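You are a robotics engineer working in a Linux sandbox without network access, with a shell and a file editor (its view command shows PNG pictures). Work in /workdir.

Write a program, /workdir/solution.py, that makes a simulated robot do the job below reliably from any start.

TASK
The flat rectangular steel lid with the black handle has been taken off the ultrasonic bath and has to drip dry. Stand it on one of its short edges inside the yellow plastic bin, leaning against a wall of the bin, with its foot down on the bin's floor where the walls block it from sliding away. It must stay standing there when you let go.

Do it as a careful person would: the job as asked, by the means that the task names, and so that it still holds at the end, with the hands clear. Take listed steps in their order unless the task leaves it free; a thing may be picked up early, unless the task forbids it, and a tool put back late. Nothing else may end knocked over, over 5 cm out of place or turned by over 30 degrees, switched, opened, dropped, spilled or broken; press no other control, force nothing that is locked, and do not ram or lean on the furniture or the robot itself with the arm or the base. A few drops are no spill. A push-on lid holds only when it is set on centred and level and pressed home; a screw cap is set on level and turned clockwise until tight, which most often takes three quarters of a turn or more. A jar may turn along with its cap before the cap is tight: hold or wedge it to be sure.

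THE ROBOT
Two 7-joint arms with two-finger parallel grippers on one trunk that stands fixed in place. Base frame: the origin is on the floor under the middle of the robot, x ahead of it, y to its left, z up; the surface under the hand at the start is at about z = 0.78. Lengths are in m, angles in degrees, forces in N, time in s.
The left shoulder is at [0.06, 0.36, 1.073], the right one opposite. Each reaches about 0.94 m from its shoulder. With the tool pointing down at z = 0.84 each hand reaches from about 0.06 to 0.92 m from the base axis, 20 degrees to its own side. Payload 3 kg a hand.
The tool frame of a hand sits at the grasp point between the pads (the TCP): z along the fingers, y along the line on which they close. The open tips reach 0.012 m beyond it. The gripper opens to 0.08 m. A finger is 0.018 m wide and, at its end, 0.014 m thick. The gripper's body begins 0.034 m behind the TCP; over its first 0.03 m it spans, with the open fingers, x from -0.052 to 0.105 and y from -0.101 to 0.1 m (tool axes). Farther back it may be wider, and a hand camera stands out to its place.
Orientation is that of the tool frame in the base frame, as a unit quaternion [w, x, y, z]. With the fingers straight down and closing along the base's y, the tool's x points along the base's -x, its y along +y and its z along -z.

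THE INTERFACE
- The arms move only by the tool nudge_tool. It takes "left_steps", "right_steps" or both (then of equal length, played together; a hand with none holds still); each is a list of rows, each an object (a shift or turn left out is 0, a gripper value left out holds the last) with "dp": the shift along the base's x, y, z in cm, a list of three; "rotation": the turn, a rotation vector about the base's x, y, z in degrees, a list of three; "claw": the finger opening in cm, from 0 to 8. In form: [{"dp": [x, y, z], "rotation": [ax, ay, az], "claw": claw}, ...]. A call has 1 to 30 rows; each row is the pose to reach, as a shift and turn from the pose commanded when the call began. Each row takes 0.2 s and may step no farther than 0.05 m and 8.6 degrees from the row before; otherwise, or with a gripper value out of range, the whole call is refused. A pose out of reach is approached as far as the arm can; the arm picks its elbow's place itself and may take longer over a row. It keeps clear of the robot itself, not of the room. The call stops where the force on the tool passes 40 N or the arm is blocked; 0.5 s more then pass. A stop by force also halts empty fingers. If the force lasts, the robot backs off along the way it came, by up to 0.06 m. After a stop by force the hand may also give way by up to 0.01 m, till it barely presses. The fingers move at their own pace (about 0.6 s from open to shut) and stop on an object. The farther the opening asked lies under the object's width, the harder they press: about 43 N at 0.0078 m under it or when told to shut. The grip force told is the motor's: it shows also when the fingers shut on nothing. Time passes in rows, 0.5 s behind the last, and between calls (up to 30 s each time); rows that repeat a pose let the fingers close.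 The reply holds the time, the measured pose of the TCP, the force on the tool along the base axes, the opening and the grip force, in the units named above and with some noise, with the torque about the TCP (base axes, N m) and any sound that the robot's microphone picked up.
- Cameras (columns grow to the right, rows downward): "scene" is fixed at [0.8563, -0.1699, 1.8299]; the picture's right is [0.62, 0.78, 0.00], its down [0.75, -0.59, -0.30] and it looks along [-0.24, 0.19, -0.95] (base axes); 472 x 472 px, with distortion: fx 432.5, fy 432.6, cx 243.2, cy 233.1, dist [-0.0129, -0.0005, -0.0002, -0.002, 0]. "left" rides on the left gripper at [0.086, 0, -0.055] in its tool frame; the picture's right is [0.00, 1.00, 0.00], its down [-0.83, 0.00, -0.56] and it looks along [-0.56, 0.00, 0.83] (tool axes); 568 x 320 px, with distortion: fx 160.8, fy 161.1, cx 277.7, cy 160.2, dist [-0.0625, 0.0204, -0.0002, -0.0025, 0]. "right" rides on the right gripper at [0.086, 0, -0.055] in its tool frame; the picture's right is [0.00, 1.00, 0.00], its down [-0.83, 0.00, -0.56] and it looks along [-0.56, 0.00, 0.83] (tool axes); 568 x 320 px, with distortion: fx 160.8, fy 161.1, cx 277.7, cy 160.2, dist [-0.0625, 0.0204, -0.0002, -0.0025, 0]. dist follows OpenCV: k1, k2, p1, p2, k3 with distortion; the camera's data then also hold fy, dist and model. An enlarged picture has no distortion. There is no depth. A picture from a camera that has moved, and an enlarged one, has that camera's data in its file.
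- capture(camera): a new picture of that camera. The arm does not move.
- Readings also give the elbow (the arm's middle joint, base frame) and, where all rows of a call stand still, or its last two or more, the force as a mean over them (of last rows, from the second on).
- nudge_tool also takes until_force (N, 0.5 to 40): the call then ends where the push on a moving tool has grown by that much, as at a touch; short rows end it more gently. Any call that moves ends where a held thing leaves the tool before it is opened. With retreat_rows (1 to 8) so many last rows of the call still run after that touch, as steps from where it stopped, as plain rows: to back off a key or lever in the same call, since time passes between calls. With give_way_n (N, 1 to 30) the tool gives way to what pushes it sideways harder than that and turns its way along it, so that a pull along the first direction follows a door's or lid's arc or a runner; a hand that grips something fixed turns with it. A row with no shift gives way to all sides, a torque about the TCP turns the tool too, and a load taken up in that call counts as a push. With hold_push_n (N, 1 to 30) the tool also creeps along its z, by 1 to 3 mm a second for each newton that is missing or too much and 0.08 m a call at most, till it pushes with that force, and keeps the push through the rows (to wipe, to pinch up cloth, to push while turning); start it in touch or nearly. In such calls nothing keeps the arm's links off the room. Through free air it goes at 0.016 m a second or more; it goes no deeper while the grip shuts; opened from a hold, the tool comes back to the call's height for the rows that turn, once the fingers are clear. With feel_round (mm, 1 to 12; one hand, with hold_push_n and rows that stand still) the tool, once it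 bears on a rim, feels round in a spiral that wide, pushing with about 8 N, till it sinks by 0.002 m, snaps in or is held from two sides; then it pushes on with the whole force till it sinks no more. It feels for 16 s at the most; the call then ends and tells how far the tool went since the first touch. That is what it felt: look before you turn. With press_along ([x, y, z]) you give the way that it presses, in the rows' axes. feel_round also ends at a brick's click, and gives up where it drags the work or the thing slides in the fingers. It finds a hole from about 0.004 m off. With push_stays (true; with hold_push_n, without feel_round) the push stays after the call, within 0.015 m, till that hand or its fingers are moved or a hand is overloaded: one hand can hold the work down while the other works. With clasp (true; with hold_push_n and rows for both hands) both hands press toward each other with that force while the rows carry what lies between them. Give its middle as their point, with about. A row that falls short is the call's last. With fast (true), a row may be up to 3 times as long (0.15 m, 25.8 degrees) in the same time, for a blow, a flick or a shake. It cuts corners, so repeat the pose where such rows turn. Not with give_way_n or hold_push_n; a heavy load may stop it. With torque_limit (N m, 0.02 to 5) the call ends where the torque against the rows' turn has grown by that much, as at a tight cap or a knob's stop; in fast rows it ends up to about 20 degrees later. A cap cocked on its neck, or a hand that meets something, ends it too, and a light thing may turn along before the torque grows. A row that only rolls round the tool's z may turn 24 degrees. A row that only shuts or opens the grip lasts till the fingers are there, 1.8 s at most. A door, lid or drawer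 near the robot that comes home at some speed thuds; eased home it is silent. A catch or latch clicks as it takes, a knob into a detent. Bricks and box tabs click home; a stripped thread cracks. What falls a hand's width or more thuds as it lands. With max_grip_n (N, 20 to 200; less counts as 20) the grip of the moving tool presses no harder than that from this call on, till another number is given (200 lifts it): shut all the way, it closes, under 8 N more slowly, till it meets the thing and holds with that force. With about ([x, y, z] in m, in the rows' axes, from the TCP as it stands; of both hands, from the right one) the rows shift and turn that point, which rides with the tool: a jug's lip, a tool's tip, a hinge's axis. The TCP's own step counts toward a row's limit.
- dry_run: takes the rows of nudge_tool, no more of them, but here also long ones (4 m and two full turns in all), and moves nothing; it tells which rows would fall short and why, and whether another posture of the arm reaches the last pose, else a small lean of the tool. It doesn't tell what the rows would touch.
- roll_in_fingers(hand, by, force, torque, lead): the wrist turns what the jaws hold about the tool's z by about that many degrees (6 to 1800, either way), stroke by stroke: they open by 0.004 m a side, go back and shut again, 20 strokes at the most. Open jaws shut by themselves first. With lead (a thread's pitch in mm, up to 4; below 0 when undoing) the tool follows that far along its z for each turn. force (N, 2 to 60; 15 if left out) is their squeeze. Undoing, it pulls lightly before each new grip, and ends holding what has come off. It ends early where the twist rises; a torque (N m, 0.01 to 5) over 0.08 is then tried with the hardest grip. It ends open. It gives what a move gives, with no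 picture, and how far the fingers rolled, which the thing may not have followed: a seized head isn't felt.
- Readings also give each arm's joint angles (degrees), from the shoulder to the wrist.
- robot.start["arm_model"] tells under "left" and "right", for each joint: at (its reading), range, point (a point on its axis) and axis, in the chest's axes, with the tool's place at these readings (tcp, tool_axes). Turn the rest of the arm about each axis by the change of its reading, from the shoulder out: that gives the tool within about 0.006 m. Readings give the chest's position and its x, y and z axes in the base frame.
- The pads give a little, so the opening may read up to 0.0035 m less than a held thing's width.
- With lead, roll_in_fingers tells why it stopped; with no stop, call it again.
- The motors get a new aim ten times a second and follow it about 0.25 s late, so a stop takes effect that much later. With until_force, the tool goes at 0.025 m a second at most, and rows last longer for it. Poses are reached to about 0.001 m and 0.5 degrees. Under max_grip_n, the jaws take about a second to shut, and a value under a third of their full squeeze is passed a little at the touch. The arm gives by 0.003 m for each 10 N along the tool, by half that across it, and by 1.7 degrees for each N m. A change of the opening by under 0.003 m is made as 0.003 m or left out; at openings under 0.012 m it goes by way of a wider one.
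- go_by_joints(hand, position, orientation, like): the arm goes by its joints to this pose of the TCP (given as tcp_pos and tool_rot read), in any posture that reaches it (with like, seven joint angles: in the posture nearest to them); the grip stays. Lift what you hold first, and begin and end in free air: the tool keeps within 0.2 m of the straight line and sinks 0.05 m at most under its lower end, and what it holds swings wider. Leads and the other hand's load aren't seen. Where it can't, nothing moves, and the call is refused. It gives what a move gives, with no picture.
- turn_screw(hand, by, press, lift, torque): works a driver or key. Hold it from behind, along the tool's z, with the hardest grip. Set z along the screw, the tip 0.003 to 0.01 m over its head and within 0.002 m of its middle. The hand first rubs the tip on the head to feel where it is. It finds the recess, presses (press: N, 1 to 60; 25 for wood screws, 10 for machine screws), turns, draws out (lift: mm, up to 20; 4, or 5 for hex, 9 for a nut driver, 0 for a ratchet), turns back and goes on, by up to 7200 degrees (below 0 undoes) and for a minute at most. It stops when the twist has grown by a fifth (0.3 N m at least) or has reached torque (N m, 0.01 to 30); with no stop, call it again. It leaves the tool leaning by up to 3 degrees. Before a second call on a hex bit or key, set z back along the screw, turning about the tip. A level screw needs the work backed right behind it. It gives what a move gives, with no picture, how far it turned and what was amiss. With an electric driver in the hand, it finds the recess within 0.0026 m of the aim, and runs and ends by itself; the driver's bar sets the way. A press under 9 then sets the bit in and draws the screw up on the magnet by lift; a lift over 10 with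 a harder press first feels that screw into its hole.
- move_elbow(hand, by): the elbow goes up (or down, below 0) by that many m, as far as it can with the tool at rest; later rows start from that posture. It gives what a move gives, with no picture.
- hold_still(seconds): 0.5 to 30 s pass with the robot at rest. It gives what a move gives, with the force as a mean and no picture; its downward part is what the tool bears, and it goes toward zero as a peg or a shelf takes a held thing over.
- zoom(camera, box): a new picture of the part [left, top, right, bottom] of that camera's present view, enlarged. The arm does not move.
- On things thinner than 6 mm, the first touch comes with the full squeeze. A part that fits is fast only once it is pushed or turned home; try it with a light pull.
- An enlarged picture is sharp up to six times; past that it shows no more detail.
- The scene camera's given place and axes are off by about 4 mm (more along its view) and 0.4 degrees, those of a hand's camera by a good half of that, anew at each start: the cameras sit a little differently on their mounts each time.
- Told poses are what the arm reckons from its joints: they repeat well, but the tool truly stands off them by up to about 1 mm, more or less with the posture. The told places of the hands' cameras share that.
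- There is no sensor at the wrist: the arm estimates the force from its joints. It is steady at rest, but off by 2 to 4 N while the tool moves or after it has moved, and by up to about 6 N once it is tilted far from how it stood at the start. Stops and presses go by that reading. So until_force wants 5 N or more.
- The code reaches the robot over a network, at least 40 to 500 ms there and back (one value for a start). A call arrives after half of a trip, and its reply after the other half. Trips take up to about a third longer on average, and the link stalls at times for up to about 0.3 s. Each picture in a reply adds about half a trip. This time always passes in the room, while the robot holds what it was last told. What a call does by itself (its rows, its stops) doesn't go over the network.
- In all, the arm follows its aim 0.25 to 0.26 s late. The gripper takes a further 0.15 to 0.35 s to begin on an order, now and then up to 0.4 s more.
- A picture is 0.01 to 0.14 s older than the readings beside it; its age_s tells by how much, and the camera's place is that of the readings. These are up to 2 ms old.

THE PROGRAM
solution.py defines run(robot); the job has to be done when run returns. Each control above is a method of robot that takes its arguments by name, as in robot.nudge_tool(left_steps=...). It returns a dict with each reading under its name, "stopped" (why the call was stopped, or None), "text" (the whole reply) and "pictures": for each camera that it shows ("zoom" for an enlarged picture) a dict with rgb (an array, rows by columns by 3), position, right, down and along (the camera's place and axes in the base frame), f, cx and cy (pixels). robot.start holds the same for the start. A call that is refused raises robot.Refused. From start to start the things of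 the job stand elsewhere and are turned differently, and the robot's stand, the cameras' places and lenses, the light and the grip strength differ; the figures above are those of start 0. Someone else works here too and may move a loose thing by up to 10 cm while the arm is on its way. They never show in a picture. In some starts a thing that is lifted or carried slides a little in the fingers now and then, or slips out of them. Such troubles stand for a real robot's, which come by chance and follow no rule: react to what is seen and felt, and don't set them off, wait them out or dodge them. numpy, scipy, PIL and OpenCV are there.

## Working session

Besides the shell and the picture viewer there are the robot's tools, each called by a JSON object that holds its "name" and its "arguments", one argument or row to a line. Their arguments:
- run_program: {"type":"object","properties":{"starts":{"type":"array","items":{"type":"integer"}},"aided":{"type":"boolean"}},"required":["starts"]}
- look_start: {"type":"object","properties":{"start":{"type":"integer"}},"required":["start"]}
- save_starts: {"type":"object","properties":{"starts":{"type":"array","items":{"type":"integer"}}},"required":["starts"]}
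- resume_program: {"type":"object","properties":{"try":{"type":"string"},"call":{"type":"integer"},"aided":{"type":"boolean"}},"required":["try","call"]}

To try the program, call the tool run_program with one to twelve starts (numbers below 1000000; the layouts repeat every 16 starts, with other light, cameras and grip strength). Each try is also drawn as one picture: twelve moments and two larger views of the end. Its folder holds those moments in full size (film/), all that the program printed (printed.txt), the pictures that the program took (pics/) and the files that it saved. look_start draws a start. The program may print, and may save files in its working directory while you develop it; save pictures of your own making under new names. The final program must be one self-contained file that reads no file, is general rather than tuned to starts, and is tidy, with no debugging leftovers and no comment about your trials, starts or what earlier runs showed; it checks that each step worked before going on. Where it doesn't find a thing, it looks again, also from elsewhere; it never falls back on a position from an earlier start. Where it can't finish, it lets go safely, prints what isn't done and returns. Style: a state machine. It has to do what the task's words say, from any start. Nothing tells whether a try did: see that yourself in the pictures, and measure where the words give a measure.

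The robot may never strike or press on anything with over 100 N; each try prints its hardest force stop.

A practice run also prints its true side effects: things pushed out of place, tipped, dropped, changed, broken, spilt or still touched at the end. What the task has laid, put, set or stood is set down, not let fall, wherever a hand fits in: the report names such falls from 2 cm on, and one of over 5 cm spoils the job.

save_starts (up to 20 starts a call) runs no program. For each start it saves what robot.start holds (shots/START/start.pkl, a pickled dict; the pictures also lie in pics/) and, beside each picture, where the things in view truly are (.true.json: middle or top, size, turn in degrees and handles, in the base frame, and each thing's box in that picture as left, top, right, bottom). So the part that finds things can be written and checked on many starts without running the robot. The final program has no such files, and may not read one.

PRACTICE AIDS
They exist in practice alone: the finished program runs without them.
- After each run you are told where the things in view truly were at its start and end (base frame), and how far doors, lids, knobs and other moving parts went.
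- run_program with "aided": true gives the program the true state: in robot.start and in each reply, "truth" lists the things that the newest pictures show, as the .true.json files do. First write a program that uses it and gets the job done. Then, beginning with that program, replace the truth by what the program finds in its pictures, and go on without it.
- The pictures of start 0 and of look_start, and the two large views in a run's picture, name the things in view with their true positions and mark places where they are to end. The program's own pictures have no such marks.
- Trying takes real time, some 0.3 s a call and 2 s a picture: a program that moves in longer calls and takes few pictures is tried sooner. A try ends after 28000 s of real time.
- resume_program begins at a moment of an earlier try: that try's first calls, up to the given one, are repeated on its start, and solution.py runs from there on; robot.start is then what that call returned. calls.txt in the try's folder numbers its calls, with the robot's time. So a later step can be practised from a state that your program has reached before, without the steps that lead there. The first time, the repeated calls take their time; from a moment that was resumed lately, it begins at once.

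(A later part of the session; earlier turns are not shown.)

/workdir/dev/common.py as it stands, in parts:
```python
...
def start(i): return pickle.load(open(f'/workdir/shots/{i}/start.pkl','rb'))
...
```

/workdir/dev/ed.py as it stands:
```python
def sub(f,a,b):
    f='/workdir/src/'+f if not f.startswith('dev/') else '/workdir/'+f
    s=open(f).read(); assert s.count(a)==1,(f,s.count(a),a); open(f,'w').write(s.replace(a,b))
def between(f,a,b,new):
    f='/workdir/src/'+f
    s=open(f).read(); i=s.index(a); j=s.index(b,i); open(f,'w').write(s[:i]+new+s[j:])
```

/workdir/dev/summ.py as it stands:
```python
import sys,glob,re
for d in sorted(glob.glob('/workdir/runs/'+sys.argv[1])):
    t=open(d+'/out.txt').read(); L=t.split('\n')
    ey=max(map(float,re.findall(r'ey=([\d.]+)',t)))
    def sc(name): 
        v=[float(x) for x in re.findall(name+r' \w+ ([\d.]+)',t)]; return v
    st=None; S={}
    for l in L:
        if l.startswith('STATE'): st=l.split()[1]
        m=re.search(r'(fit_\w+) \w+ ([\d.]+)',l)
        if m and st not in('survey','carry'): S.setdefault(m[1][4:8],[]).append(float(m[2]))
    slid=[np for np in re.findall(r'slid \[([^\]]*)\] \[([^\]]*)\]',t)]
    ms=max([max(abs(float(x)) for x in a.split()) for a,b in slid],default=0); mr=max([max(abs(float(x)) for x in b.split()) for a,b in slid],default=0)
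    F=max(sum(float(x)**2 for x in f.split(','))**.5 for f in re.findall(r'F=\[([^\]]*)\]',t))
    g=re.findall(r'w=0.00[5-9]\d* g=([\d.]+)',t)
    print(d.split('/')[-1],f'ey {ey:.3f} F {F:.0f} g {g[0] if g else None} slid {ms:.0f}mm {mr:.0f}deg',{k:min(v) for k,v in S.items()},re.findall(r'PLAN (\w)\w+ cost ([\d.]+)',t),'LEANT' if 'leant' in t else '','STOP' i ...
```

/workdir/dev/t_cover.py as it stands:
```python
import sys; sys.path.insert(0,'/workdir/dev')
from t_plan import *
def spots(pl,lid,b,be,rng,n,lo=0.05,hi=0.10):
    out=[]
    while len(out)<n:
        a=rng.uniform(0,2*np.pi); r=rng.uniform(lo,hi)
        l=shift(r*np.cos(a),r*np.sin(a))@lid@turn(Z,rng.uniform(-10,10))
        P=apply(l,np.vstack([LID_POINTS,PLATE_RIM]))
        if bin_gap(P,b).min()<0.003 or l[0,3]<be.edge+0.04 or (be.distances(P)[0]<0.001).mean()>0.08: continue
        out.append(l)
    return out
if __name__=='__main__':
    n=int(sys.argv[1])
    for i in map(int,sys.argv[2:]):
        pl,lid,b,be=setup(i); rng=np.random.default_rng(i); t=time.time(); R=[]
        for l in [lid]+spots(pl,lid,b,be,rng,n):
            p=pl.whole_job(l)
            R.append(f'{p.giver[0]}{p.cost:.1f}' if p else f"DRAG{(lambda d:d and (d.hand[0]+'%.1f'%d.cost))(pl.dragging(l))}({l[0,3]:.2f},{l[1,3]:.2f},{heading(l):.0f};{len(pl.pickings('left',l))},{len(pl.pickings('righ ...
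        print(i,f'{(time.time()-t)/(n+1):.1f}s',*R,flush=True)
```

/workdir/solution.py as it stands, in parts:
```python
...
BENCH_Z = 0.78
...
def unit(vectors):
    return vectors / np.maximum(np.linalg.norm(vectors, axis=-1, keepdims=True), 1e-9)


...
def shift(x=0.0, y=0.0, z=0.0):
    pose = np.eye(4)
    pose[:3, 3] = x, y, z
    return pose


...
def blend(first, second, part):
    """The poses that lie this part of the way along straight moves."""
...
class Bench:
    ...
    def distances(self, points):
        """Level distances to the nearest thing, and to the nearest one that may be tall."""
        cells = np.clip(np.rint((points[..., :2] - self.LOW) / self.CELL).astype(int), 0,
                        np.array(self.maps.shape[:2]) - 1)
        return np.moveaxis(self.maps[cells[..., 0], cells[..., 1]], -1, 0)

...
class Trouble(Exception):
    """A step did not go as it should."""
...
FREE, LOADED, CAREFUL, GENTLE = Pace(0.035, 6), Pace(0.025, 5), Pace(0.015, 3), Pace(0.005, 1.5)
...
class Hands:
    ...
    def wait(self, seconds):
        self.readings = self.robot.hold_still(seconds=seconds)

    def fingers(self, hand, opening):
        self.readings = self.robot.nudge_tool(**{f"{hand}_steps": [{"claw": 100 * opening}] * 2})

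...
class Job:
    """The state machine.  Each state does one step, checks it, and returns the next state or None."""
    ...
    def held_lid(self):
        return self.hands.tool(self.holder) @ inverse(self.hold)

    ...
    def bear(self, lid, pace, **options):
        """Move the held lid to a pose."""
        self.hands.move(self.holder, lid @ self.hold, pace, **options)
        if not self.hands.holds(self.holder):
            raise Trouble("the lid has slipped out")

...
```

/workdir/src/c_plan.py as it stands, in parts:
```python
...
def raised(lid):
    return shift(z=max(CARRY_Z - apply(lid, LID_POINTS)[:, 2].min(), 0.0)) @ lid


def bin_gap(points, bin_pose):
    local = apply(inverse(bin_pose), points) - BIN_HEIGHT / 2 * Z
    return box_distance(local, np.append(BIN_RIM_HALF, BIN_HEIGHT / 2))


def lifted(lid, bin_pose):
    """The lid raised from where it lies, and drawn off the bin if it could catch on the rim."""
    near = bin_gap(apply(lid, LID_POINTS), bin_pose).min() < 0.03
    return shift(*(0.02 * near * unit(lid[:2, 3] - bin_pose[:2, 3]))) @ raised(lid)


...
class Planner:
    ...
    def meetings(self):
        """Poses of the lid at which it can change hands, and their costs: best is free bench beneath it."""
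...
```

{"name": "run_program", "arguments": {
  "starts": [1,12,2,8,13],
  "aided": true
}}

```text
start 1: the program ran to its end; ended at 92 s after 87 calls; force stops 0; side effects: none; picture: runs/015_start1/film.png
truly, at the start (base frame, m): bath lid middle [0.829, 0.206, 0.796], turned 113.0 degrees; parts bin middle [0.854, -0.134, 0.842], turned 45.0 degrees
truly, at the end (base frame, m): bath lid middle [0.839, -0.151, 0.882], turned 45.0 degrees; parts bin middle [0.854, -0.134, 0.842], turned 45.0 degrees; valve spring middle [0.722, -0.416, 0.805], turned -90.0 degrees
truly, parts that move: measure button slides from 0 (shut) to 4 (open) mm: -0 at the start, -0 to -0 on the way, -0 at the end; air valve lever turns from 0 (shut) to 90 (open) degrees: 0 at the start, 0 to 0 on the way, 0 at the end; tester probe slides from 0 (shut) to 110 (open) mm: 0 at the start, 0 to 0 on the way, 0 at the end; air pressure selector turns from -45 (shut) to 45 (open) degrees: 45 at the start, 45 to 45 on the way, 45 at the end; rinse water lever turns from 0 (shut) to 80 (open) degrees: 0 at the start, 0 to 0 on the way, 0 at the end; blow-off hood turns from 0 (shut) to 105 (open) degrees: -0 at the start, -0 to -0 on the way, -0 at the end; blow-off stop button slides from 0 (shut) to 4 (open) mm: -0 at the start, -0 to -0 on the way, -0 at the end; blow-off start button slides from 0 (shut) to 4 (open) mm: -0 at the start, -0 to -0 on the way, -0 at the end
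Setback in grasp: the lid is no longer where it lay | Setback in lower: the bin is no longer where it stood | Done: the lid stands in the bin.

start 12: the program ran to its end; ended at 105 s after 72 calls; force stops 0; side effects: none; picture: runs/015_start12/film.png
truly, at the start (base frame, m): bath lid middle [0.739, 0.288, 0.796], turned 3.0 degrees; parts bin middle [0.759, 0.036, 0.842], turned 128.0 degrees
truly, at the end (base frame, m): bath lid middle [0.743, 0.053, 0.882], turned -52.0 degrees; parts bin middle [0.759, 0.036, 0.842], turned 128.0 degrees; valve spring middle [0.722, -0.306, 0.805], turned -90.0 degrees; valve spring middle [0.722, -0.348, 0.805], turned -50.0 degrees; valve spring middle [0.722, -0.39, 0.805], turned -10.0 degrees; valve spring middle [0.722, -0.432, 0.805], turned 30.0 degrees
truly, parts that move: measure button slides from 0 (shut) to 4 (open) mm: -0 at the start, -0 to -0 on the way, -0 at the end; tester probe slides from 0 (shut) to 110 (open) mm: 0 at the start, 0 to 0 on the way, 0 at the end; rinse water lever turns from 0 (shut) to 80 (open) degrees: 0 at the start, 0 to 0 on the way, 0 at the end; air valve lever turns from 0 (shut) to 90 (open) degrees: 0 at the start, 0 to 0 on the way, 0 at the end
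Setback in lower: the bin is no longer where it stood | Done: the lid stands in the bin.

start 2: the program ran to its end; ended at 262 s after 149 calls; force stops 0; side effects: none; picture: runs/015_start2/film.png
truly, at the start (base frame, m): bath lid middle [0.895, 0.192, 0.796], turned -6.0 degrees; parts bin middle [0.854, -0.095, 0.842], turned 76.0 degrees
truly, at the end (base frame, m): bath lid middle [0.851, -0.118, 0.882], turned 76.0 degrees; parts bin middle [0.854, -0.095, 0.842], turned 76.0 degrees; valve spring middle [0.67, -0.33, 0.805], turned -90.0 degrees; valve spring middle [0.67, -0.372, 0.805], turned -50.0 degrees; valve spring middle [0.67, -0.414, 0.805], turned -10.0 degrees; engine valve middle [0.728, -0.33, 0.835], turned -90.0 degrees; engine valve middle [0.728, -0.372, 0.835], turned -90.0 degrees; valve spring middle [0.67, -0.456, 0.805], turned 30.0 degrees; engine valve middle [0.728, -0.414, 0.835], turned -90.0 degrees
truly, parts that move: air valve lever turns from 0 (shut) to 90 (open) degrees: 0 at the start, 0 to 0 on the way, 0 at the end; tester probe slides from 0 (shut) to 110 (open) mm: 0 at the start, 0 to 0 on the way, 0 at the end; air pressure selector turns from -45 (shut) to 45 (open) degrees: 45 at the start, 45 to 45 on the way, 45 at the end; measure button slides from 0 (shut) to 4 (open) mm: -0 at the start, -0 to -0 on the way, -0 at the end; blow-off hood turns from 0 (shut) to 105 (open) degrees: -0 at the start, -0 to -0 on the way, -0 at the end; blow-off stop button slides from 0 (shut) to 4 (open) mm: -0 at the start, -0 to -0 on the way, -0 at the end; blow-off start button slides from 0 (shut) to 4 (open) mm: -0 at the start, -0 to -0 on the way, -0 at the end
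Setback in lower: injected | Setback in lower: injected | Setback in lower: injected | Done: the lid stands in the bin.

start 8: the program ran to its end; ended at 295 s after 232 calls; force stops 0; side effects: none; picture: runs/015_start8/film.png
truly, at the start (base frame, m): bath lid middle [0.723, 0.248, 0.796], turned -68.0 degrees; parts bin middle [0.825, -0.113, 0.842], turned -10.0 degrees; valve spring middle [0.722, -0.286, 0.805], turned -90.0 degrees; engine valve middle [0.78, -0.286, 0.835], turned -90.0 degrees; valve spring middle [0.722, -0.328, 0.805], turned -50.0 degrees; engine valve middle [0.78, -0.328, 0.835], turned -90.0 degrees; valve spring middle [0.722, -0.37, 0.805], turned -10.0 degrees; engine valve middle [0.78, -0.37, 0.835], turned -90.0 degrees; valve spring middle [0.722, -0.412, 0.805], turned 30.0 degrees; engine valve middle [0.78, -0.412, 0.835], turned -90.0 degrees; long steel tray middle [0.75, -0.386, 0.791], turned -90.0 degrees
truly, at the end (base frame, m): bath lid middle [0.806, -0.109, 0.882], turned 170.0 degrees; parts bin middle [0.829, -0.113, 0.842], turned -10.0 degrees; valve spring middle [0.722, -0.286, 0.805], turned -90.0 degrees; valve spring middle [0.722, -0.328, 0.805], turned -50.0 degrees; valve spring middle [0.722, -0.37, 0.805], turned -10.0 degrees; valve spring middle [0.722, -0.412, 0.805], turned 30.0 degrees
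truly, parts that move: measure button slides from 0 (shut) to 4 (open) mm: -0 at the start, -0 to -0 on the way, -0 at the end; tester probe slides from 0 (shut) to 110 (open) mm: 0 at the start, 0 to 0 on the way, 0 at the end; air valve lever turns from 0 (shut) to 90 (open) degrees: 0 at the start, 0 to 0 on the way, 0 at the end; air pressure selector turns from -45 (shut) to 45 (open) degrees: 45 at the start, 45 to 45 on the way, 45 at the end; blow-off hood turns from 0 (shut) to 105 (open) degrees: -0 at the start, -0 to -0 on the way, -0 at the end; blow-off stop button slides from 0 (shut) to 4 (open) mm: -0 at the start, -0 to -0 on the way, -0 at the end
Setback in grasp: the lid is no longer where it lay | Setback in lift: the left hand did not arrive: stopped in row 5 (left hand): the held thin | Setback in lift: the left hand did not arrive: stopped in row 7 (left hand): the held thin | Setback in lift: the left hand did not arrive: stopped in row 5 (left hand): the held thin | Setback in lower: injected | Setback in lower: injected | Setback in lower: injected | Done: the lid stands in the bin.

start 13: the program ran to its end; ended at 143 s after 89 calls; force stops 0; side effects: none; picture: runs/015_start13/film.png
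truly, at the start (base frame, m): bath lid middle [0.791, 0.061, 0.796], turned -4.0 degrees; parts bin middle [0.833, -0.168, 0.842], turned 76.0 degrees; valve spring middle [0.744, -0.38, 0.805], turned -90.0 degrees; valve spring middle [0.744, -0.422, 0.805], turned -50.0 degrees
truly, at the end (base frame, m): bath lid middle [0.879, 0.01, 0.796], turned -4.0 degrees; parts bin middle [0.833, -0.168, 0.842], turned 76.0 degrees; valve spring middle [0.744, -0.38, 0.805], turned -90.0 degrees
truly, parts that move: air pressure selector turns from -45 (shut) to 45 (open) degrees: 45 at the start, 45 to 45 on the way, 45 at the end; air valve lever turns from 0 (shut) to 90 (open) degrees: 0 at the start, 0 to 0 on the way, 0 at the end; tester probe slides from 0 (shut) to 110 (open) mm: 0 at the start, 0 to 0 on the way, 0 at the end; blow-off stop button slides from 0 (shut) to 4 (open) mm: -0 at the start, -0 to -0 on the way, -0 at the end; blow-off hood turns from 0 (shut) to 105 (open) degrees: -0 at the start, -0 to -0 on the way, -0 at the end; measure button slides from 0 (shut) to 4 (open) mm: -0 at the start, -0 to -0 on the way, -0 at the end
Setback in grasp: the lid is no longer where it lay | Setback in lower: injected, for good | Setback in lower: injected, for good | Not done: the lid does not stand in the bin.
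```

```bash
cd /workdir; cat > dev/t_slips.py <<'E'
import sys,glob,re
for d in sorted(sum([glob.glob('/workdir/runs/'+p) for p in sys.argv[1:]],[])):
    L=open(d+'/out.txt').read().split('\n'); o=[]
    for i,l in enumerate(L):
        if l.startswith('STATE lift'):
            a=re.search(r'p=\[[^,]*, [^,]*, ([^\]]*)\].*g=([\d.]+)',L[i-1]); b=re.search(r'p=\[[^,]*, [^,]*, ([^\]]*)\].*w=([\d.]+)',L[i+1])
            g=a[2]; o.append(f"{1000*(float(a[1])-.783):.0f}"+(f"SLIP@{100*(float(b[1])-float(a[1])):.0f}" if float(b[2])<.003 else ''))
    print(d.split('/')[-1].replace('_start',':'),g,*o,end=' | ')
E
python dev/t_slips.py '01[1-5]_*'
```

```text
011:24 21.3 22SLIP@7 22 22SLIP@13 22 22 22 | 011:25 41.2 22 22 | 011:26 43.9 21 | 011:27 24.0 23SLIP@6 22 | 011:28 36.2 23 22 | 011:29 27.7 24SLIP@7 24 24SLIP@5 | 011:30 31.9 22 | 011:31 44.2 22 | 012:24 20.9 23SLIP@8 22 | 012:26 44.1 21 | 013:25 40.8 22 | 013:28 35.7 23 | 013:29 28.1 23SLIP@14 22 | 013:32 39.5 22 | 013:33 42.3 22 | 013:34 22.0 22SLIP@7 21 | 013:35 35.0 22 | 013:36 29.9 22 | 013:37 39.6 22SLIP@6 22 | 013:38 36.7 22 | 013:39 42.9 22 | 013:40 43.2 22 | 014:0 42.8 21 22SLIP@5 22 | 014:1 33.6 21 22SLIP@7 22 | 014:13 36.1 22 22 22 | 014:3 33.0 22 | 014:4 23.4 22 | 014:9 30.9 22 | 015:1 34.5 22 | 015:12 31.3 23 | 015:13 36.3 24 | 015:2 37.0 22 22 | 015:8 43.7 22SLIP@5 23SLIP@8 22SLIP@5 22 22 | 
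```

```bash
cd /workdir; grep -B3 -A12 'Setback in lift' runs/014_start13/out.txt | grep -v fit_bin | cut -c1-190; grep -h 'PLAN' runs/013_*/out.txt | cut -c1-130
```

```text
STATE lift
  #60 nudge_tool t=92.6 left n=11 p=[0.8087, 0.0808, 0.9499] F=[-1.4, 1.0, -2.3] w=0.0075 g=35.5 q=[13, 53, 18, 60, -31, 64, -67]  ey=0.269 
  #61 nudge_tool t=94.8 left n=8 p=[0.8181, 0.1016, 1.0125] F=[-0.6, 1.8, 1.0] w=0.0 g=24.8 q=[-4, 49, 32, 63, -9, 60, -77]  ey=0.334 stopped in row 8 (left hand): the held thing left the to
Setback in lift: the left hand did not arrive: stopped in row 8 (left hand): the held thing left the tool; the commanded pose is now the measured one
STATE recover
  #62 hold_still t=96.7   
  #63 nudge_tool t=98.5 left n=2 p=[0.818, 0.1014, 1.0124] F=[-1.3, 1.6, 0.9] w=0.0319 g=0.1 q=[-4, 49, 32, 63, -9, 60, -77]  ey=0.334 
  #64 nudge_tool t=100.5 left n=6 p=[0.8101, 0.1238, 1.0788] F=[-0.6, 0.9, -0.5] w=0.0319 g=0.1 q=[-6, 44, 33, 63, -7, 66, -78]  ey=0.343 
  #65 go_by_joints t=103.3 left n=0 p=[0.5031, 0.3491, 1.1893] F=[-0.9, 0.6, 1.0] w=0.0319 g=0.0 q=[-25, -23, 22, 123, 9, 79, -5] like [1, 0, -1, 0, 0, 0, 0] ey=0.309 
STATE survey
    #68 fit_lying_lid slr 0.86 0.83/0.89/0.87 [0.824, 0.084, 0.783] hd 79 sl -0.0  ERR [-2.7  1.5 -0.5] 0.3
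    #71 fit_lying_lid slr 0.83 0.82/0.80/0.86 [0.826, 0.085, 0.783] hd 79 sl 0.0  ERR [-0.9  1.8 -0.5] 0.5
  PLAN left cost 1.15 gripz [-0.21, 0.0, -0.98] meet [0.65, 0.09, 0.99] yaw -160 pinch [0.112, 0.065] dir [-0.5, -0.87] edge 0.568
  PLAN left cost 3.31 gripz [-0.21, 0.0, -0.98] meet [0.7, 0.23, 0.99] yaw 180 pinch [0.112, 0.065] dir [-0.87, -0.5] edge 0.616 c
  PLAN left cost 2.72 gripz [-0.21, 0.0, -0.98] meet [0.74, 0.09, 0.99] yaw -100 pinch [0.112, -0.065] dir [-0.97, 0.26] edge 0.66
  PLAN left cost 2.73 gripz [-0.21, 0.0, -0.98] meet [0.76, 0.09, 0.99] yaw -100 pinch [0.112, -0.065] dir [-0.97, 0.26] edge 0.67
  PLAN left cost 1.77 gripz [-0.21, 0.0, -0.98] meet [0.7, 0.16, 0.99] yaw -100 pinch [0.112, 0.0] dir [-1.0, 0.0] edge 0.616 cpu 
  PLAN left cost 1.39 gripz [-0.21, 0.0, -0.98] meet [0.76, 0.16, 0.99] yaw -100 pinch [0.112, 0.0] dir [-1.0, 0.0] edge 0.616 cpu
  PLAN left cost 2.16 gripz [0.0, 0.17, -0.98] meet [0.7, 0.09, 0.99] yaw -80 pinch [0.112, 0.0] dir [-1.0, 0.0] edge 0.616 cpu 1.
  PLAN left cost 4.35 gripz [-0.41, 0.0, -0.91] meet [0.7, 0.23, 0.99] yaw -100 pinch [0.112, -0.065] dir [-0.0, 1.0] edge 0.620 c
  PLAN left cost 4.37 gripz [-0.41, 0.0, -0.91] meet [0.7, 0.23, 0.99] yaw -100 pinch [0.112, -0.065] dir [-0.0, 1.0] edge 0.624 c
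  PLAN left cost 3.27 gripz [-0.21, 0.0, -0.98] meet [0.7, 0.16, 0.99] yaw -140 pinch [0.112, 0.065] dir [-1.0, 0.0] edge 0.624 cp
  PLAN left cost 1.91 gripz [-0.21, 0.0, -0.98] meet [0.77, 0.16, 0.99] yaw -100 pinch [0.112, -0.065] dir [-0.26, 0.97] edge 0.62
  PLAN left cost 2.89 gripz [-0.21, 0.0, -0.98] meet [0.7, 0.23, 0.99] yaw 160 pinch [0.112, 0.065] dir [-0.71, -0.71] edge 0.616 
  PLAN left cost 3.29 gripz [-0.21, 0.0, -0.98] meet [0.7, 0.23, 0.99] yaw 160 pinch [0.112, 0.065] dir [-0.71, -0.71] edge 0.624 
  PLAN left cost 3.05 gripz [-0.21, 0.0, -0.98] meet [0.65, 0.23, 0.99] yaw -80 pinch [0.112, 0.0] dir [-1.0, 0.0] edge 0.568 cpu 
  PLAN left cost 3.50 gripz [-0.41, 0.16, -0.9] meet [0.7, 0.09, 0.99] yaw 140 pinch [0.112, 0.065] dir [-0.71, -0.71] edge 0.616 
  PLAN left cost 1.65 gripz [-0.21, 0.0, -0.98] meet [0.71, 0.16, 0.99] yaw -140 pinch [0.112, 0.065] dir [-0.5, -0.87] edge 0.632
```

```bash
cd /workdir; python - <<'E'
import sys; sys.path.insert(0,'dev')
from ed import *
between('c_plan.py','    def meetings(','        ways = list(product(np.argsort','''    def meetings(self):
        """Poses of the lid at which it can change hands, and their costs: best is free bench all round beneath it."""
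        depths, ys = np.array(list(product((0.09, 0.15), np.arange(-0.12, 0.24, 0.07)))).T
        places = np.column_stack([self.bench.edge + depths, ys, np.full(len(ys), BENCH_Z + 0.01)])
        room = np.minimum(bin_gap(places, self.bin), self.bench.distances(places)[0])
        costs = 2 * np.maximum(1 - room / 0.16, 0) ** 2 + np.abs(ys - self.bin[1, 3]) + 0.03 / depths
''')
E
cat > dev/force_rim.py <<'E'

_lift=Job.lift; _n=[0]
def lift(self):
    _n[0]+=1
    if _n[0]>1: return _lift(self)
    self.bear(lifted(self.lid,self.bin),CAREFUL)
    k=int(round(self.hands.robot.start['left_tcp_pos'][0]*1e4))%3
    lid=blend(self.held_lid(),self.plan.meeting,0.5); d=np.append(unit(self.bin[:2,3]-lid[:2,3]),0)
    while bin_gap(lid[None,:3,3]*[1,1,0]+[0,0,.8],self.bin)[0]>(0.03,0.05,0.07)[k]: lid=shift(*(0.003*d))@lid
    self.bear(raised(lid),LOADED)
    self.hands.fingers(self.holder,0.04); self.hands.wait(1); self.hands.fingers(self.holder,0.0)
    raise Trouble(f'injected drop {k}')
Job.lift=lift
E
cat src/*.py dev/harness.py dev/force_rim.py > solution.py; export OMP_NUM_THREADS=1 OPENBLAS_NUM_THREADS=1; (python dev/t_cover.py 4 0 1 2 3 4 5 6 7 > /tmp/a.txt & python dev/t_cover.py 4 8 9 10 11 12 13 14 15 > /tmp/b.txt; wait); cat /tmp/a.txt /tmp/b.txt
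```

```text
0 2.8s l2.0 l1.7 l2.7 l1.6 l2.7
1 2.2s l2.3 l1.5 l4.8 l2.0 l1.7
2 1.9s l4.9 l6.0 l4.1 l2.9 l3.9
3 1.8s l3.8 l4.4 l3.5 l4.0 l4.5
4 1.7s l2.1 l2.3 l2.6 l2.0 l3.0
5 1.4s l3.9 l4.3 l3.9 l5.5 l4.1
6 2.3s l3.9 l3.8 l5.0 l3.3 l4.2
7 1.7s l3.8 l4.0 DRAGl1.9(0.97,0.10,16;0,0) l2.8 l3.9
8 2.3s l2.0 l2.4 l1.9 l2.4 l2.4
9 3.2s l1.5 l1.6 l1.5 l1.4 l1.7
10 1.5s l3.6 DRAGl0.7(0.94,0.13,-46;0,0) l7.9 DRAGl0.8(0.97,0.13,-56;0,0) l2.5
11 1.7s l2.8 l4.3 l3.5 l3.6 l2.1
12 1.8s l5.9 l7.3 l6.6 l5.3 l6.1
13 1.6s l3.0 l2.9 l4.5 l4.0 l3.5
14 2.4s l2.3 l2.1 l2.1 l2.0 l2.0
15 1.0s l3.3 l2.9 l4.4 l3.0 l4.5
```

{"name": "run_program", "arguments": {
  "starts": [3,6,7,12,13,15],
  "aided": true
}}

```text
start 3: the program ran to its end; ended at 126 s after 106 calls; force stops 0; side effects: none; picture: runs/016_start3/film.png
truly, at the start (base frame, m): bath lid middle [0.741, 0.333, 0.796], turned -6.0 degrees; parts bin middle [0.82, -0.016, 0.842], turned 140.0 degrees; valve spring middle [0.722, -0.22, 0.805], turned -90.0 degrees; valve spring middle [0.722, -0.262, 0.805], turned -50.0 degrees; engine valve middle [0.78, -0.22, 0.835], turned -90.0 degrees; valve spring middle [0.722, -0.304, 0.805], turned -10.0 degrees; engine valve middle [0.78, -0.262, 0.835], turned -90.0 degrees; engine valve middle [0.78, -0.304, 0.835], turned -90.0 degrees; valve spring middle [0.722, -0.346, 0.805], turned 30.0 degrees
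truly, at the end (base frame, m): bath lid middle [0.8, -0.005, 0.882], turned 140.0 degrees; parts bin middle [0.82, -0.016, 0.842], turned 140.0 degrees; valve spring middle [0.722, -0.262, 0.805], turned -50.0 degrees; valve spring middle [0.722, -0.304, 0.805], turned -10.0 degrees; valve spring middle [0.722, -0.22, 0.805], turned -90.0 degrees; valve spring middle [0.722, -0.346, 0.805], turned 30.0 degrees
truly, parts that move: measure button slides from 0 (shut) to 4 (open) mm: -0 at the start, -0 to -0 on the way, -0 at the end; tester probe slides from 0 (shut) to 110 (open) mm: 0 at the start, 0 to 0 on the way, 0 at the end; air valve lever turns from 0 (shut) to 90 (open) degrees: 0 at the start, 0 to 0 on the way, 0 at the end; rinse water lever turns from 0 (shut) to 80 (open) degrees: 0 at the start, 0 to 0 on the way, 0 at the end; air pressure selector turns from -45 (shut) to 45 (open) degrees: 45 at the start, 45 to 45 on the way, 45 at the end
Setback in lift: injected drop 2 | Setback in grasp: the lid is no longer where it lay | Done: the lid stands in the bin.

start 6: the program ran to its end; ended at 146 s after 92 calls; force stops 0; side effects: none; picture: runs/016_start6/film.png
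truly, at the start (base frame, m): bath lid middle [0.707, 0.297, 0.796], turned -3.0 degrees; parts bin middle [0.732, 0.05, 0.842], turned 107.0 degrees; tester probe middle [0.977, 0.33, 1.089], slid to 0.0 (shut 0.0, open 0.11)
truly, at the end (base frame, m): bath lid middle [0.739, 0.028, 0.882], turned -73.0 degrees; parts bin middle [0.732, 0.05, 0.842], turned 107.0 degrees; valve spring middle [0.672, -0.269, 0.805], turned -50.0 degrees; valve spring middle [0.672, -0.311, 0.805], turned -10.0 degrees; valve spring middle [0.672, -0.227, 0.805], turned -90.0 degrees; valve spring middle [0.672, -0.353, 0.805], turned 30.0 degrees; engine valve middle [0.73, -0.269, 0.835], turned -90.0 degrees; engine valve middle [0.73, -0.311, 0.835], turned -90.0 degrees; engine valve middle [0.73, -0.227, 0.835], turned -90.0 degrees; engine valve middle [0.73, -0.353, 0.835], turned -90.0 degrees; long steel tray middle [0.7, -0.327, 0.791], turned -90.0 degrees
truly, parts that move: tester probe slides from 0 (shut) to 110 (open) mm: 0 at the start, 0 to 0 on the way, 0 at the end; measure button slides from 0 (shut) to 4 (open) mm: -0 at the start, -0 to -0 on the way, -0 at the end; air valve lever turns from 0 (shut) to 90 (open) degrees: 0 at the start, 0 to 0 on the way, 0 at the end; rinse water lever turns from 0 (shut) to 80 (open) degrees: 0 at the start, 0 to 0 on the way, 0 at the end; air pressure selector turns from -45 (shut) to 45 (open) degrees: 45 at the start, 45 to 45 on the way, 45 at the end; blow-off hood turns from 0 (shut) to 105 (open) degrees: -0 at the start, -0 to -0 on the way, -0 at the end; blow-off stop button slides from 0 (shut) to 4 (open) mm: -0 at the start, -0 to -0 on the way, -0 at the end; blow-off start button slides from 0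 (shut) to 4 (open) mm: -0 at the start, -0 to -0 on the way, -0 at the end
Setback in lift: injected drop 0 | Done: the lid stands in the bin.

start 7: the program ran to its end; ended at 76 s after 65 calls; force stops 0; side effects: none; picture: runs/016_start7/film.png
truly, at the start (base frame, m): bath lid middle [0.874, 0.094, 0.796], turned 10.0 degrees; parts bin middle [0.802, -0.139, 0.842], turned 92.0 degrees; valve spring middle [0.684, -0.38, 0.805], turned -90.0 degrees; engine valve middle [0.742, -0.38, 0.835], turned -90.0 degrees; valve spring middle [0.684, -0.422, 0.805], turned -50.0 degrees; engine valve middle [0.742, -0.422, 0.835], turned -90.0 degrees
truly, at the end (base frame, m): bath lid middle [0.794, -0.117, 0.882], turned -88.0 degrees; parts bin middle [0.802, -0.139, 0.842], turned 92.0 degrees; valve spring middle [0.684, -0.38, 0.805], turned -90.0 degrees; valve spring middle [0.684, -0.422, 0.805], turned -50.0 degrees; engine valve middle [0.742, -0.38, 0.835], turned -90.0 degrees; valve spring middle [0.684, -0.464, 0.805], turned -10.0 degrees
truly, parts that move: measure button slides from 0 (shut) to 4 (open) mm: -0 at the start, -0 to -0 on the way, -0 at the end; air valve lever turns from 0 (shut) to 90 (open) degrees: 0 at the start, 0 to 0 on the way, 0 at the end; air pressure selector turns from -45 (shut) to 45 (open) degrees: 45 at the start, 45 to 45 on the way, 45 at the end; tester probe slides from 0 (shut) to 110 (open) mm: 0 at the start, 0 to 0 on the way, 0 at the end; blow-off hood turns from 0 (shut) to 105 (open) degrees: -0 at the start, -0 to -0 on the way, -0 at the end
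Setback in lift: the left hand did not arrive: out of reach | Done: the lid stands in the bin.

start 12: the program ran to its end; ended at 159 s after 109 calls; force stops 0; side effects: none; picture: runs/016_start12/film.png
truly, at the start (base frame, m): bath lid middle [0.739, 0.288, 0.796], turned 3.0 degrees; parts bin middle [0.759, 0.036, 0.842], turned 128.0 degrees
truly, at the end (base frame, m): bath lid middle [0.744, 0.052, 0.882], turned -53.0 degrees; parts bin middle [0.76, 0.035, 0.842], turned 127.0 degrees; valve spring middle [0.722, -0.306, 0.805], turned -90.0 degrees; valve spring middle [0.722, -0.348, 0.805], turned -50.0 degrees; valve spring middle [0.722, -0.39, 0.805], turned -10.0 degrees; valve spring middle [0.722, -0.432, 0.805], turned 30.0 degrees
truly, parts that move: measure button slides from 0 (shut) to 4 (open) mm: -0 at the start, -0 to -0 on the way, -0 at the end; tester probe slides from 0 (shut) to 110 (open) mm: 0 at the start, 0 to 0 on the way, 0 at the end; rinse water lever turns from 0 (shut) to 80 (open) degrees: 0 at the start, 0 to 0 on the way, 0 at the end; air valve lever turns from 0 (shut) to 90 (open) degrees: 0 at the start, 0 to 0 on the way, 0 at the end
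Setback in grasp: the lid is no longer where it lay | Setback in lift: injected drop 0 | Done: the lid stands in the bin.

start 13: the program ran to its end; ended at 231 s after 163 calls; force stops 0; side effects: none; picture: runs/016_start13/film.png
truly, at the start (base frame, m): bath lid middle [0.791, 0.061, 0.796], turned -4.0 degrees; parts bin middle [0.833, -0.168, 0.842], turned 76.0 degrees; valve spring middle [0.744, -0.38, 0.805], turned -90.0 degrees; valve spring middle [0.744, -0.422, 0.805], turned -50.0 degrees
truly, at the end (base frame, m): bath lid middle [0.829, -0.191, 0.882], turned 76.0 degrees; parts bin middle [0.833, -0.168, 0.842], turned 76.0 degrees; valve spring middle [0.744, -0.38, 0.805], turned -90.0 degrees
truly, parts that move: air pressure selector turns from -45 (shut) to 45 (open) degrees: 45 at the start, 45 to 45 on the way, 45 at the end; air valve lever turns from 0 (shut) to 90 (open) degrees: 0 at the start, 0 to 0 on the way, 0 at the end; tester probe slides from 0 (shut) to 110 (open) mm: 0 at the start, 0 to 0 on the way, 0 at the end; measure button slides from 0 (shut) to 4 (open) mm: -0 at the start, -0 to -0 on the way, -0 at the end; blow-off hood turns from 0 (shut) to 105 (open) degrees: -0 at the start, -0 to -0 on the way, -0 at the end; blow-off stop button slides from 0 (shut) to 4 (open) mm: -0 at the start, -0 to -0 on the way, -0 at the end; blow-off start button slides from 0 (shut) to 4 (open) mm: -0 at the start, -0 to -0 on the way, -0 at the end
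Setback in grasp: the lid is no longer where it lay | Setback in lift: the left hand did not arrive: out of reach | Setback in hand_over: the left hand did not arrive: stopped (right hand): the held thing l | Setback in lift: the left hand did not arrive: stopped in row 6 (left hand): the held thin | Setback in lift: the left hand did not arrive: stopped in row 10 (left hand): the held thi | Done: the lid stands in the bin.

start 15: the program ran to its end; ended at 126 s after 85 calls; force stops 0; side effects: none; picture: runs/016_start15/film.png
truly, at the start (base frame, m): bath lid middle [0.801, 0.275, 0.796], turned 31.0 degrees; parts bin middle [0.881, -0.017, 0.842], turned -81.0 degrees; valve spring middle [0.772, -0.229, 0.805], turned -90.0 degrees; lab beaker middle [0.83, 0.52, 0.827], turned -90.0 degrees
truly, at the end (base frame, m): bath lid middle [0.882, -0.04, 0.882], turned 99.0 degrees; parts bin middle [0.881, -0.017, 0.842], turned -81.0 degrees
truly, parts that move: measure button slides from 0 (shut) to 4 (open) mm: -0 at the start, -0 to -0 on the way, -0 at the end; tester probe slides from 0 (shut) to 110 (open) mm: 0 at the start, 0 to 0 on the way, 0 at the end; air valve lever turns from 0 (shut) to 90 (open) degrees: 0 at the start, 0 to 0 on the way, 0 at the end; rinse water lever turns from 0 (shut) to 80 (open) degrees: 0 at the start, 0 to 0 on the way, 0 at the end; air pressure selector turns from -45 (shut) to 45 (open) degrees: 45 at the start, 45 to 45 on the way, 45 at the end; blow-off hood turns from 0 (shut) to 105 (open) degrees: -0 at the start, -0 to -0 on the way, -0 at the end; blow-off stop button slides from 0 (shut) to 4 (open) mm: -0 at the start, -0 to -0 on the way, -0 at the end; blow-off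 start button slides from 0 (shut) to 4 (open) mm: -0 at the start, -0 to -0 on the way, -0 at the end
Setback in grasp: the lid is no longer where it lay | Setback in lift: the left hand did not arrive: out of reach | Done: the lid stands in the bin.
```

```bash
cd /workdir; for s in 3 6 12; do echo == $s; sed -n '/injected/,/STATE lift/p' runs/016_start$s/out.txt | grep 'fit_lying\|PLAN' | cut -c1-125; done; grep -B12 'Setback in hand_over' runs/016_start13/out.txt | cut -c1-200; python dev/summ.py '016_*'
```

```text
== 3
    #31 fit_lying_lid slr 0.49 0.61/0.33/0.58 [0.725, 0.151, 0.783] hd -74 sl 0.0  ERR [-13.9 -25.7 -69.5] -0.9
    #34 fit_lying_lid slr 0.30 0.39/0.16/0.43 [0.73, 0.148, 0.783] hd -75 sl -0.0  ERR [ -9.  -29.1 -69.5] -2.1
    #34 fit_lying_lid slr 0.71 0.66/0.84/0.65 [0.807, -0.237, 0.783] hd 89 sl -0.0  ERR [  67.8 -413.6  -69.5] -17.6
    #34 fit_lying_lid slr 0.72 0.69/0.70/0.77 [0.778, -0.301, 0.783] hd 90 sl -0.0  ERR [  38.8 -478.   -69.5] -16.8
    #34 fit_lying_lid slr 0.41 0.51/0.25/0.55 [0.777, -0.012, 0.783] hd 147 sl 0.0  ERR [  37.6 -189.3  -69.5] 40.3
    #34 fit_lying_lid slr 0.89 0.83/0.90/0.94 [0.745, 0.175, 0.856] hd -73 sl 23.3  ERR [1.5 1.2 2.3] 0.2
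    #37 fit_lying_lid slr 0.84 0.81/0.82/0.90 [0.745, 0.175, 0.855] hd -73 sl 23.2  ERR [1.7 1.8 1.2] 0.3
  PLAN left cost 2.89 gripz [-0.0, 0.0, -1.0] meet [0.71, 0.16, 0.99] yaw -100 pinch [0.112, 0.065] dir [-1.0, 0.0] edge 0.62
    #42 fit_lying_lid slr 0.31 0.40/0.10/0.78 [0.749, 0.159, 0.783] hd -74 sl -0.0  ERR [ 23.  -79.6  -0.5] 0.2
    #49 fit_lying_lid slr 0.89 0.87/0.90/0.90 [0.727, 0.241, 0.783] hd -74 sl -0.0  ERR [ 1.4  2.4 -0.5] -0.4
    #52 fit_lying_lid slr 0.88 0.88/0.83/0.95 [0.728, 0.24, 0.783] hd -74 sl -0.0  ERR [ 1.5  1.5 -0.5] -0.0
  PLAN left cost 2.52 gripz [-0.21, 0.0, -0.98] meet [0.71, 0.16, 0.99] yaw -140 pinch [0.112, 0.065] dir [-1.0, 0.0] edge 0.
    #57 fit_lying_lid slr 0.88 0.84/0.88/0.92 [0.727, 0.239, 0.783] hd -74 sl -0.0  ERR [ 0.8  0.1 -0.5] -0.3
    #62 fit_lying_lid slr 0.91 0.89/0.95/0.89 [0.726, 0.24, 0.783] hd -74 sl -0.0  ERR [ 0.1  1.3 -0.5] -0.2
== 6
    #32 fit_lying_lid slr 0.68 0.71/0.57/0.76 [0.734, -0.333, 0.783] hd 90 sl 0.0  ERR [  17.3 -422.2 -125.5] -49.0
    #32 fit_lying_lid slr 0.62 0.65/0.47/0.80 [1.053, -0.351, 0.783] hd 75 sl 0.0  ERR [ 336.  -439.5 -125.5] -64.1
    #32 fit_lying_lid slr 0.64 0.69/0.72/0.52 [0.687, -0.444, 0.783] hd 178 sl -0.0  ERR [ -30.4 -533.2 -125.5] 39.3
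    #35 fit_lying_lid slr 0.47 0.59/0.54/0.33 [0.687, -0.445, 0.783] hd 180 sl -0.0  ERR [ -30.4 -533.8 -125.5] 40.9
    #35 fit_lying_lid slr 0.42 0.54/0.29/0.48 [0.742, 0.089, 0.783] hd 127 sl 0.0  ERR [  24.9    0.3 -125.5] -11.9
    #35 fit_lying_lid slr 0.91 0.88/0.91/0.94 [0.718, 0.09, 0.908] hd 139 sl -0.2  ERR [ 1.2  0.7 -0.3] 0.3
    #38 fit_lying_lid slr 0.84 0.75/0.85/0.93 [0.719, 0.091, 0.906] hd 139 sl -0.3  ERR [ 2.1  2.4 -3. ] 0.2
  PLAN left cost 2.46 gripz [0.0, 0.0, -1.0] meet [0.73, -0.12, 0.99] yaw -80 pinch [0.112, 0.0] dir [-1.0, 0.0] edge 0.576 c
    #43 fit_lying_lid slr 0.79 0.72/0.78/0.89 [0.719, 0.09, 0.906] hd -41 sl 0.4  ERR [ 1.8  1.  -2.8] 0.1
    #48 fit_lying_lid slr 0.76 0.69/0.69/0.91 [0.718, 0.091, 0.906] hd -41 sl 0.4  ERR [ 1.4  2.1 -2.6] 0.0
== 12
    #52 fit_lying_lid slr 0.88 0.89/0.88/0.87 [0.742, 0.243, 0.783] hd -146 sl 0.0  ERR [ 0.5  2.  -0.5] -0.3
    #55 fit_lying_lid slr 0.88 0.87/0.83/0.94 [0.742, 0.243, 0.783] hd -146 sl 0.0  ERR [-0.3  1.7 -0.5] 0.3
  PLAN left cost 5.71 gripz [-0.21, 0.17, -0.96] meet [0.71, 0.23, 0.99] yaw 180 pinch [0.112, 0.065] dir [-0.87, -0.5] edge 
    #60 fit_lying_lid slr 0.85 0.78/0.86/0.92 [0.741, 0.242, 0.783] hd -146 sl 0.0  ERR [-0.8  0.9 -0.5] 0.2
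    #65 fit_lying_lid slr 0.84 0.85/0.85/0.81 [0.74, 0.241, 0.783] hd -146 sl 0.0  ERR [-1.8 -0.3 -0.5] 0.2
  #38 nudge_tool t=55.3 left n=19 p=[0.82, 0.2407, 1.0118] F=[-0.7, 0.0, -0.9] w=0.0075 g=35.9 q=[7, 42, -2, 67, 20, 68, 98]  ey=0.331 
STATE hand_over
  #39 nudge_tool t=56.9 right n=2 p=[0.5056, -0.2601, 1.133] F=[-1.5, 1.8, -0.8] w=0.0551 g=0.1 q=[6, -18, 6, 129, 2, 69, 11]   
    #42 fit_held_lid slr 0.80 0.81/0.75/0.84 [0.822, 0.23, 0.99] hd -80 sl 30.6 slid [-1.5  0.3  2.4] [-0.1  0.7  0. ] ERR [-0.5 -1.  -2.3] 0.0
  #43 go_by_joints t=61.4 right n=0 p=[0.7492, 0.066, 1.078] F=[1.3, 0.9, -0.8] w=0.0551 g=0.0 q=[14, 34, 20, 86, 75, 26, -27] like [0, 0, 0, 0, 0, 0, 0]  
    #46 fit_held_lid slr 0.80 0.70/0.84/0.87 [0.822, 0.231, 0.99] hd -80 sl 30.7 slid [-0.2 -0.   0.2] [-0.  -0.4  0.2] ERR [-0.6 -0.9 -2.4] -0.6
  #47 nudge_tool t=64.5 right n=2 p=[0.7496, 0.0672, 1.078] F=[3.2, 1.4, 0.4] w=0.0551 g=0.1 q=[14, 34, 20, 86, 74, 26, -27]   
  #48 nudge_tool t=68.0 right n=6 p=[0.7748, 0.124, 1.0476] F=[1.5, 0.3, 0.3] w=0.0551 g=0.1 q=[21, 46, 18, 71, 68, 24, -20]   
  #49 nudge_tool t=70.0 right n=2 p=[0.7749, 0.1241, 1.0479] F=[1.7, 0.5, 1.0] w=0.0058 g=36.2 q=[21, 46, 18, 71, 68, 24, -20]   
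  #50 nudge_tool t=71.7 left n=2 p=[0.82, 0.2409, 1.0123] F=[-0.1, 1.1, 1.5] w=0.0325 g=0.1 q=[7, 42, -2, 67, 21, 67, 98]  ey=0.332 
  #51 nudge_tool t=73.8 left n=6 p=[0.8156, 0.2631, 1.0785] F=[-0.9, 0.2, 0.3] w=0.0325 g=0.0 q=[5, 39, -3, 62, 20, 75, 98]  ey=0.342 
  #52 go_by_joints t=77.0 left n=0 p=[0.5374, 0.3414, 1.2003] F=[-1.3, -0.5, 1.8] w=0.0325 g=0.0 q=[-22, -17, 20, 117, 10, 78, 6] like [4, 6, -3, -6, 1, 0, 11] ey=0.328 stopped (right hand): the held 
Setback in hand_over: the left hand did not arrive: stopped (right hand): the held thing left the tool; the commanded pose is now the measured one
016_start12 ey 0.365 F 4 g 30.8 slid 3mm 2deg {'lyin': 0.37, 'held': 0.76, 'bin': 0.79, 'lid': 0.8} [('l', '5.88'), ('l', '4.27'), ('l', '5.71')]   
016_start13 ey 0.353 F 4 g 36.3 slid 2mm 1deg {'lyin': 0.26, 'held': 0.79, 'bin': 0.76, 'lid': 0.78} [('l', '3.01'), ('l', '3.24'), ('l', '2.83'), ('l', '2.81'), ('l', '2.79')]   
016_start15 ey 0.345 F 5 g 29.4 slid 6mm 2deg {'lyin': 0.31, 'held': 0.77, 'bin': 0.84, 'lid': 0.85} [('l', '3.26'), ('l', '3.74')]   
016_start3 ey 0.348 F 6 g 33.0 slid 3mm 1deg {'lyin': 0.31, 'held': 0.84, 'bin': 0.67, 'lid': 0.85} [('l', '3.86'), ('l', '2.89'), ('l', '2.52')]   
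016_start6 ey 0.357 F 5 g 41.6 slid 2mm 1deg {'lyin': 0.76, 'held': 0.75, 'bin': 0.79, 'lid': 0.84} [('l', '3.65'), ('l', '2.46')]   
016_start7 ey 0.344 F 4 g 21.2 slid 5mm 1deg {'lyin': 0.84, 'held': 0.76, 'bin': 0.76, 'lid': 0.81} [('l', '3.96')]   
```

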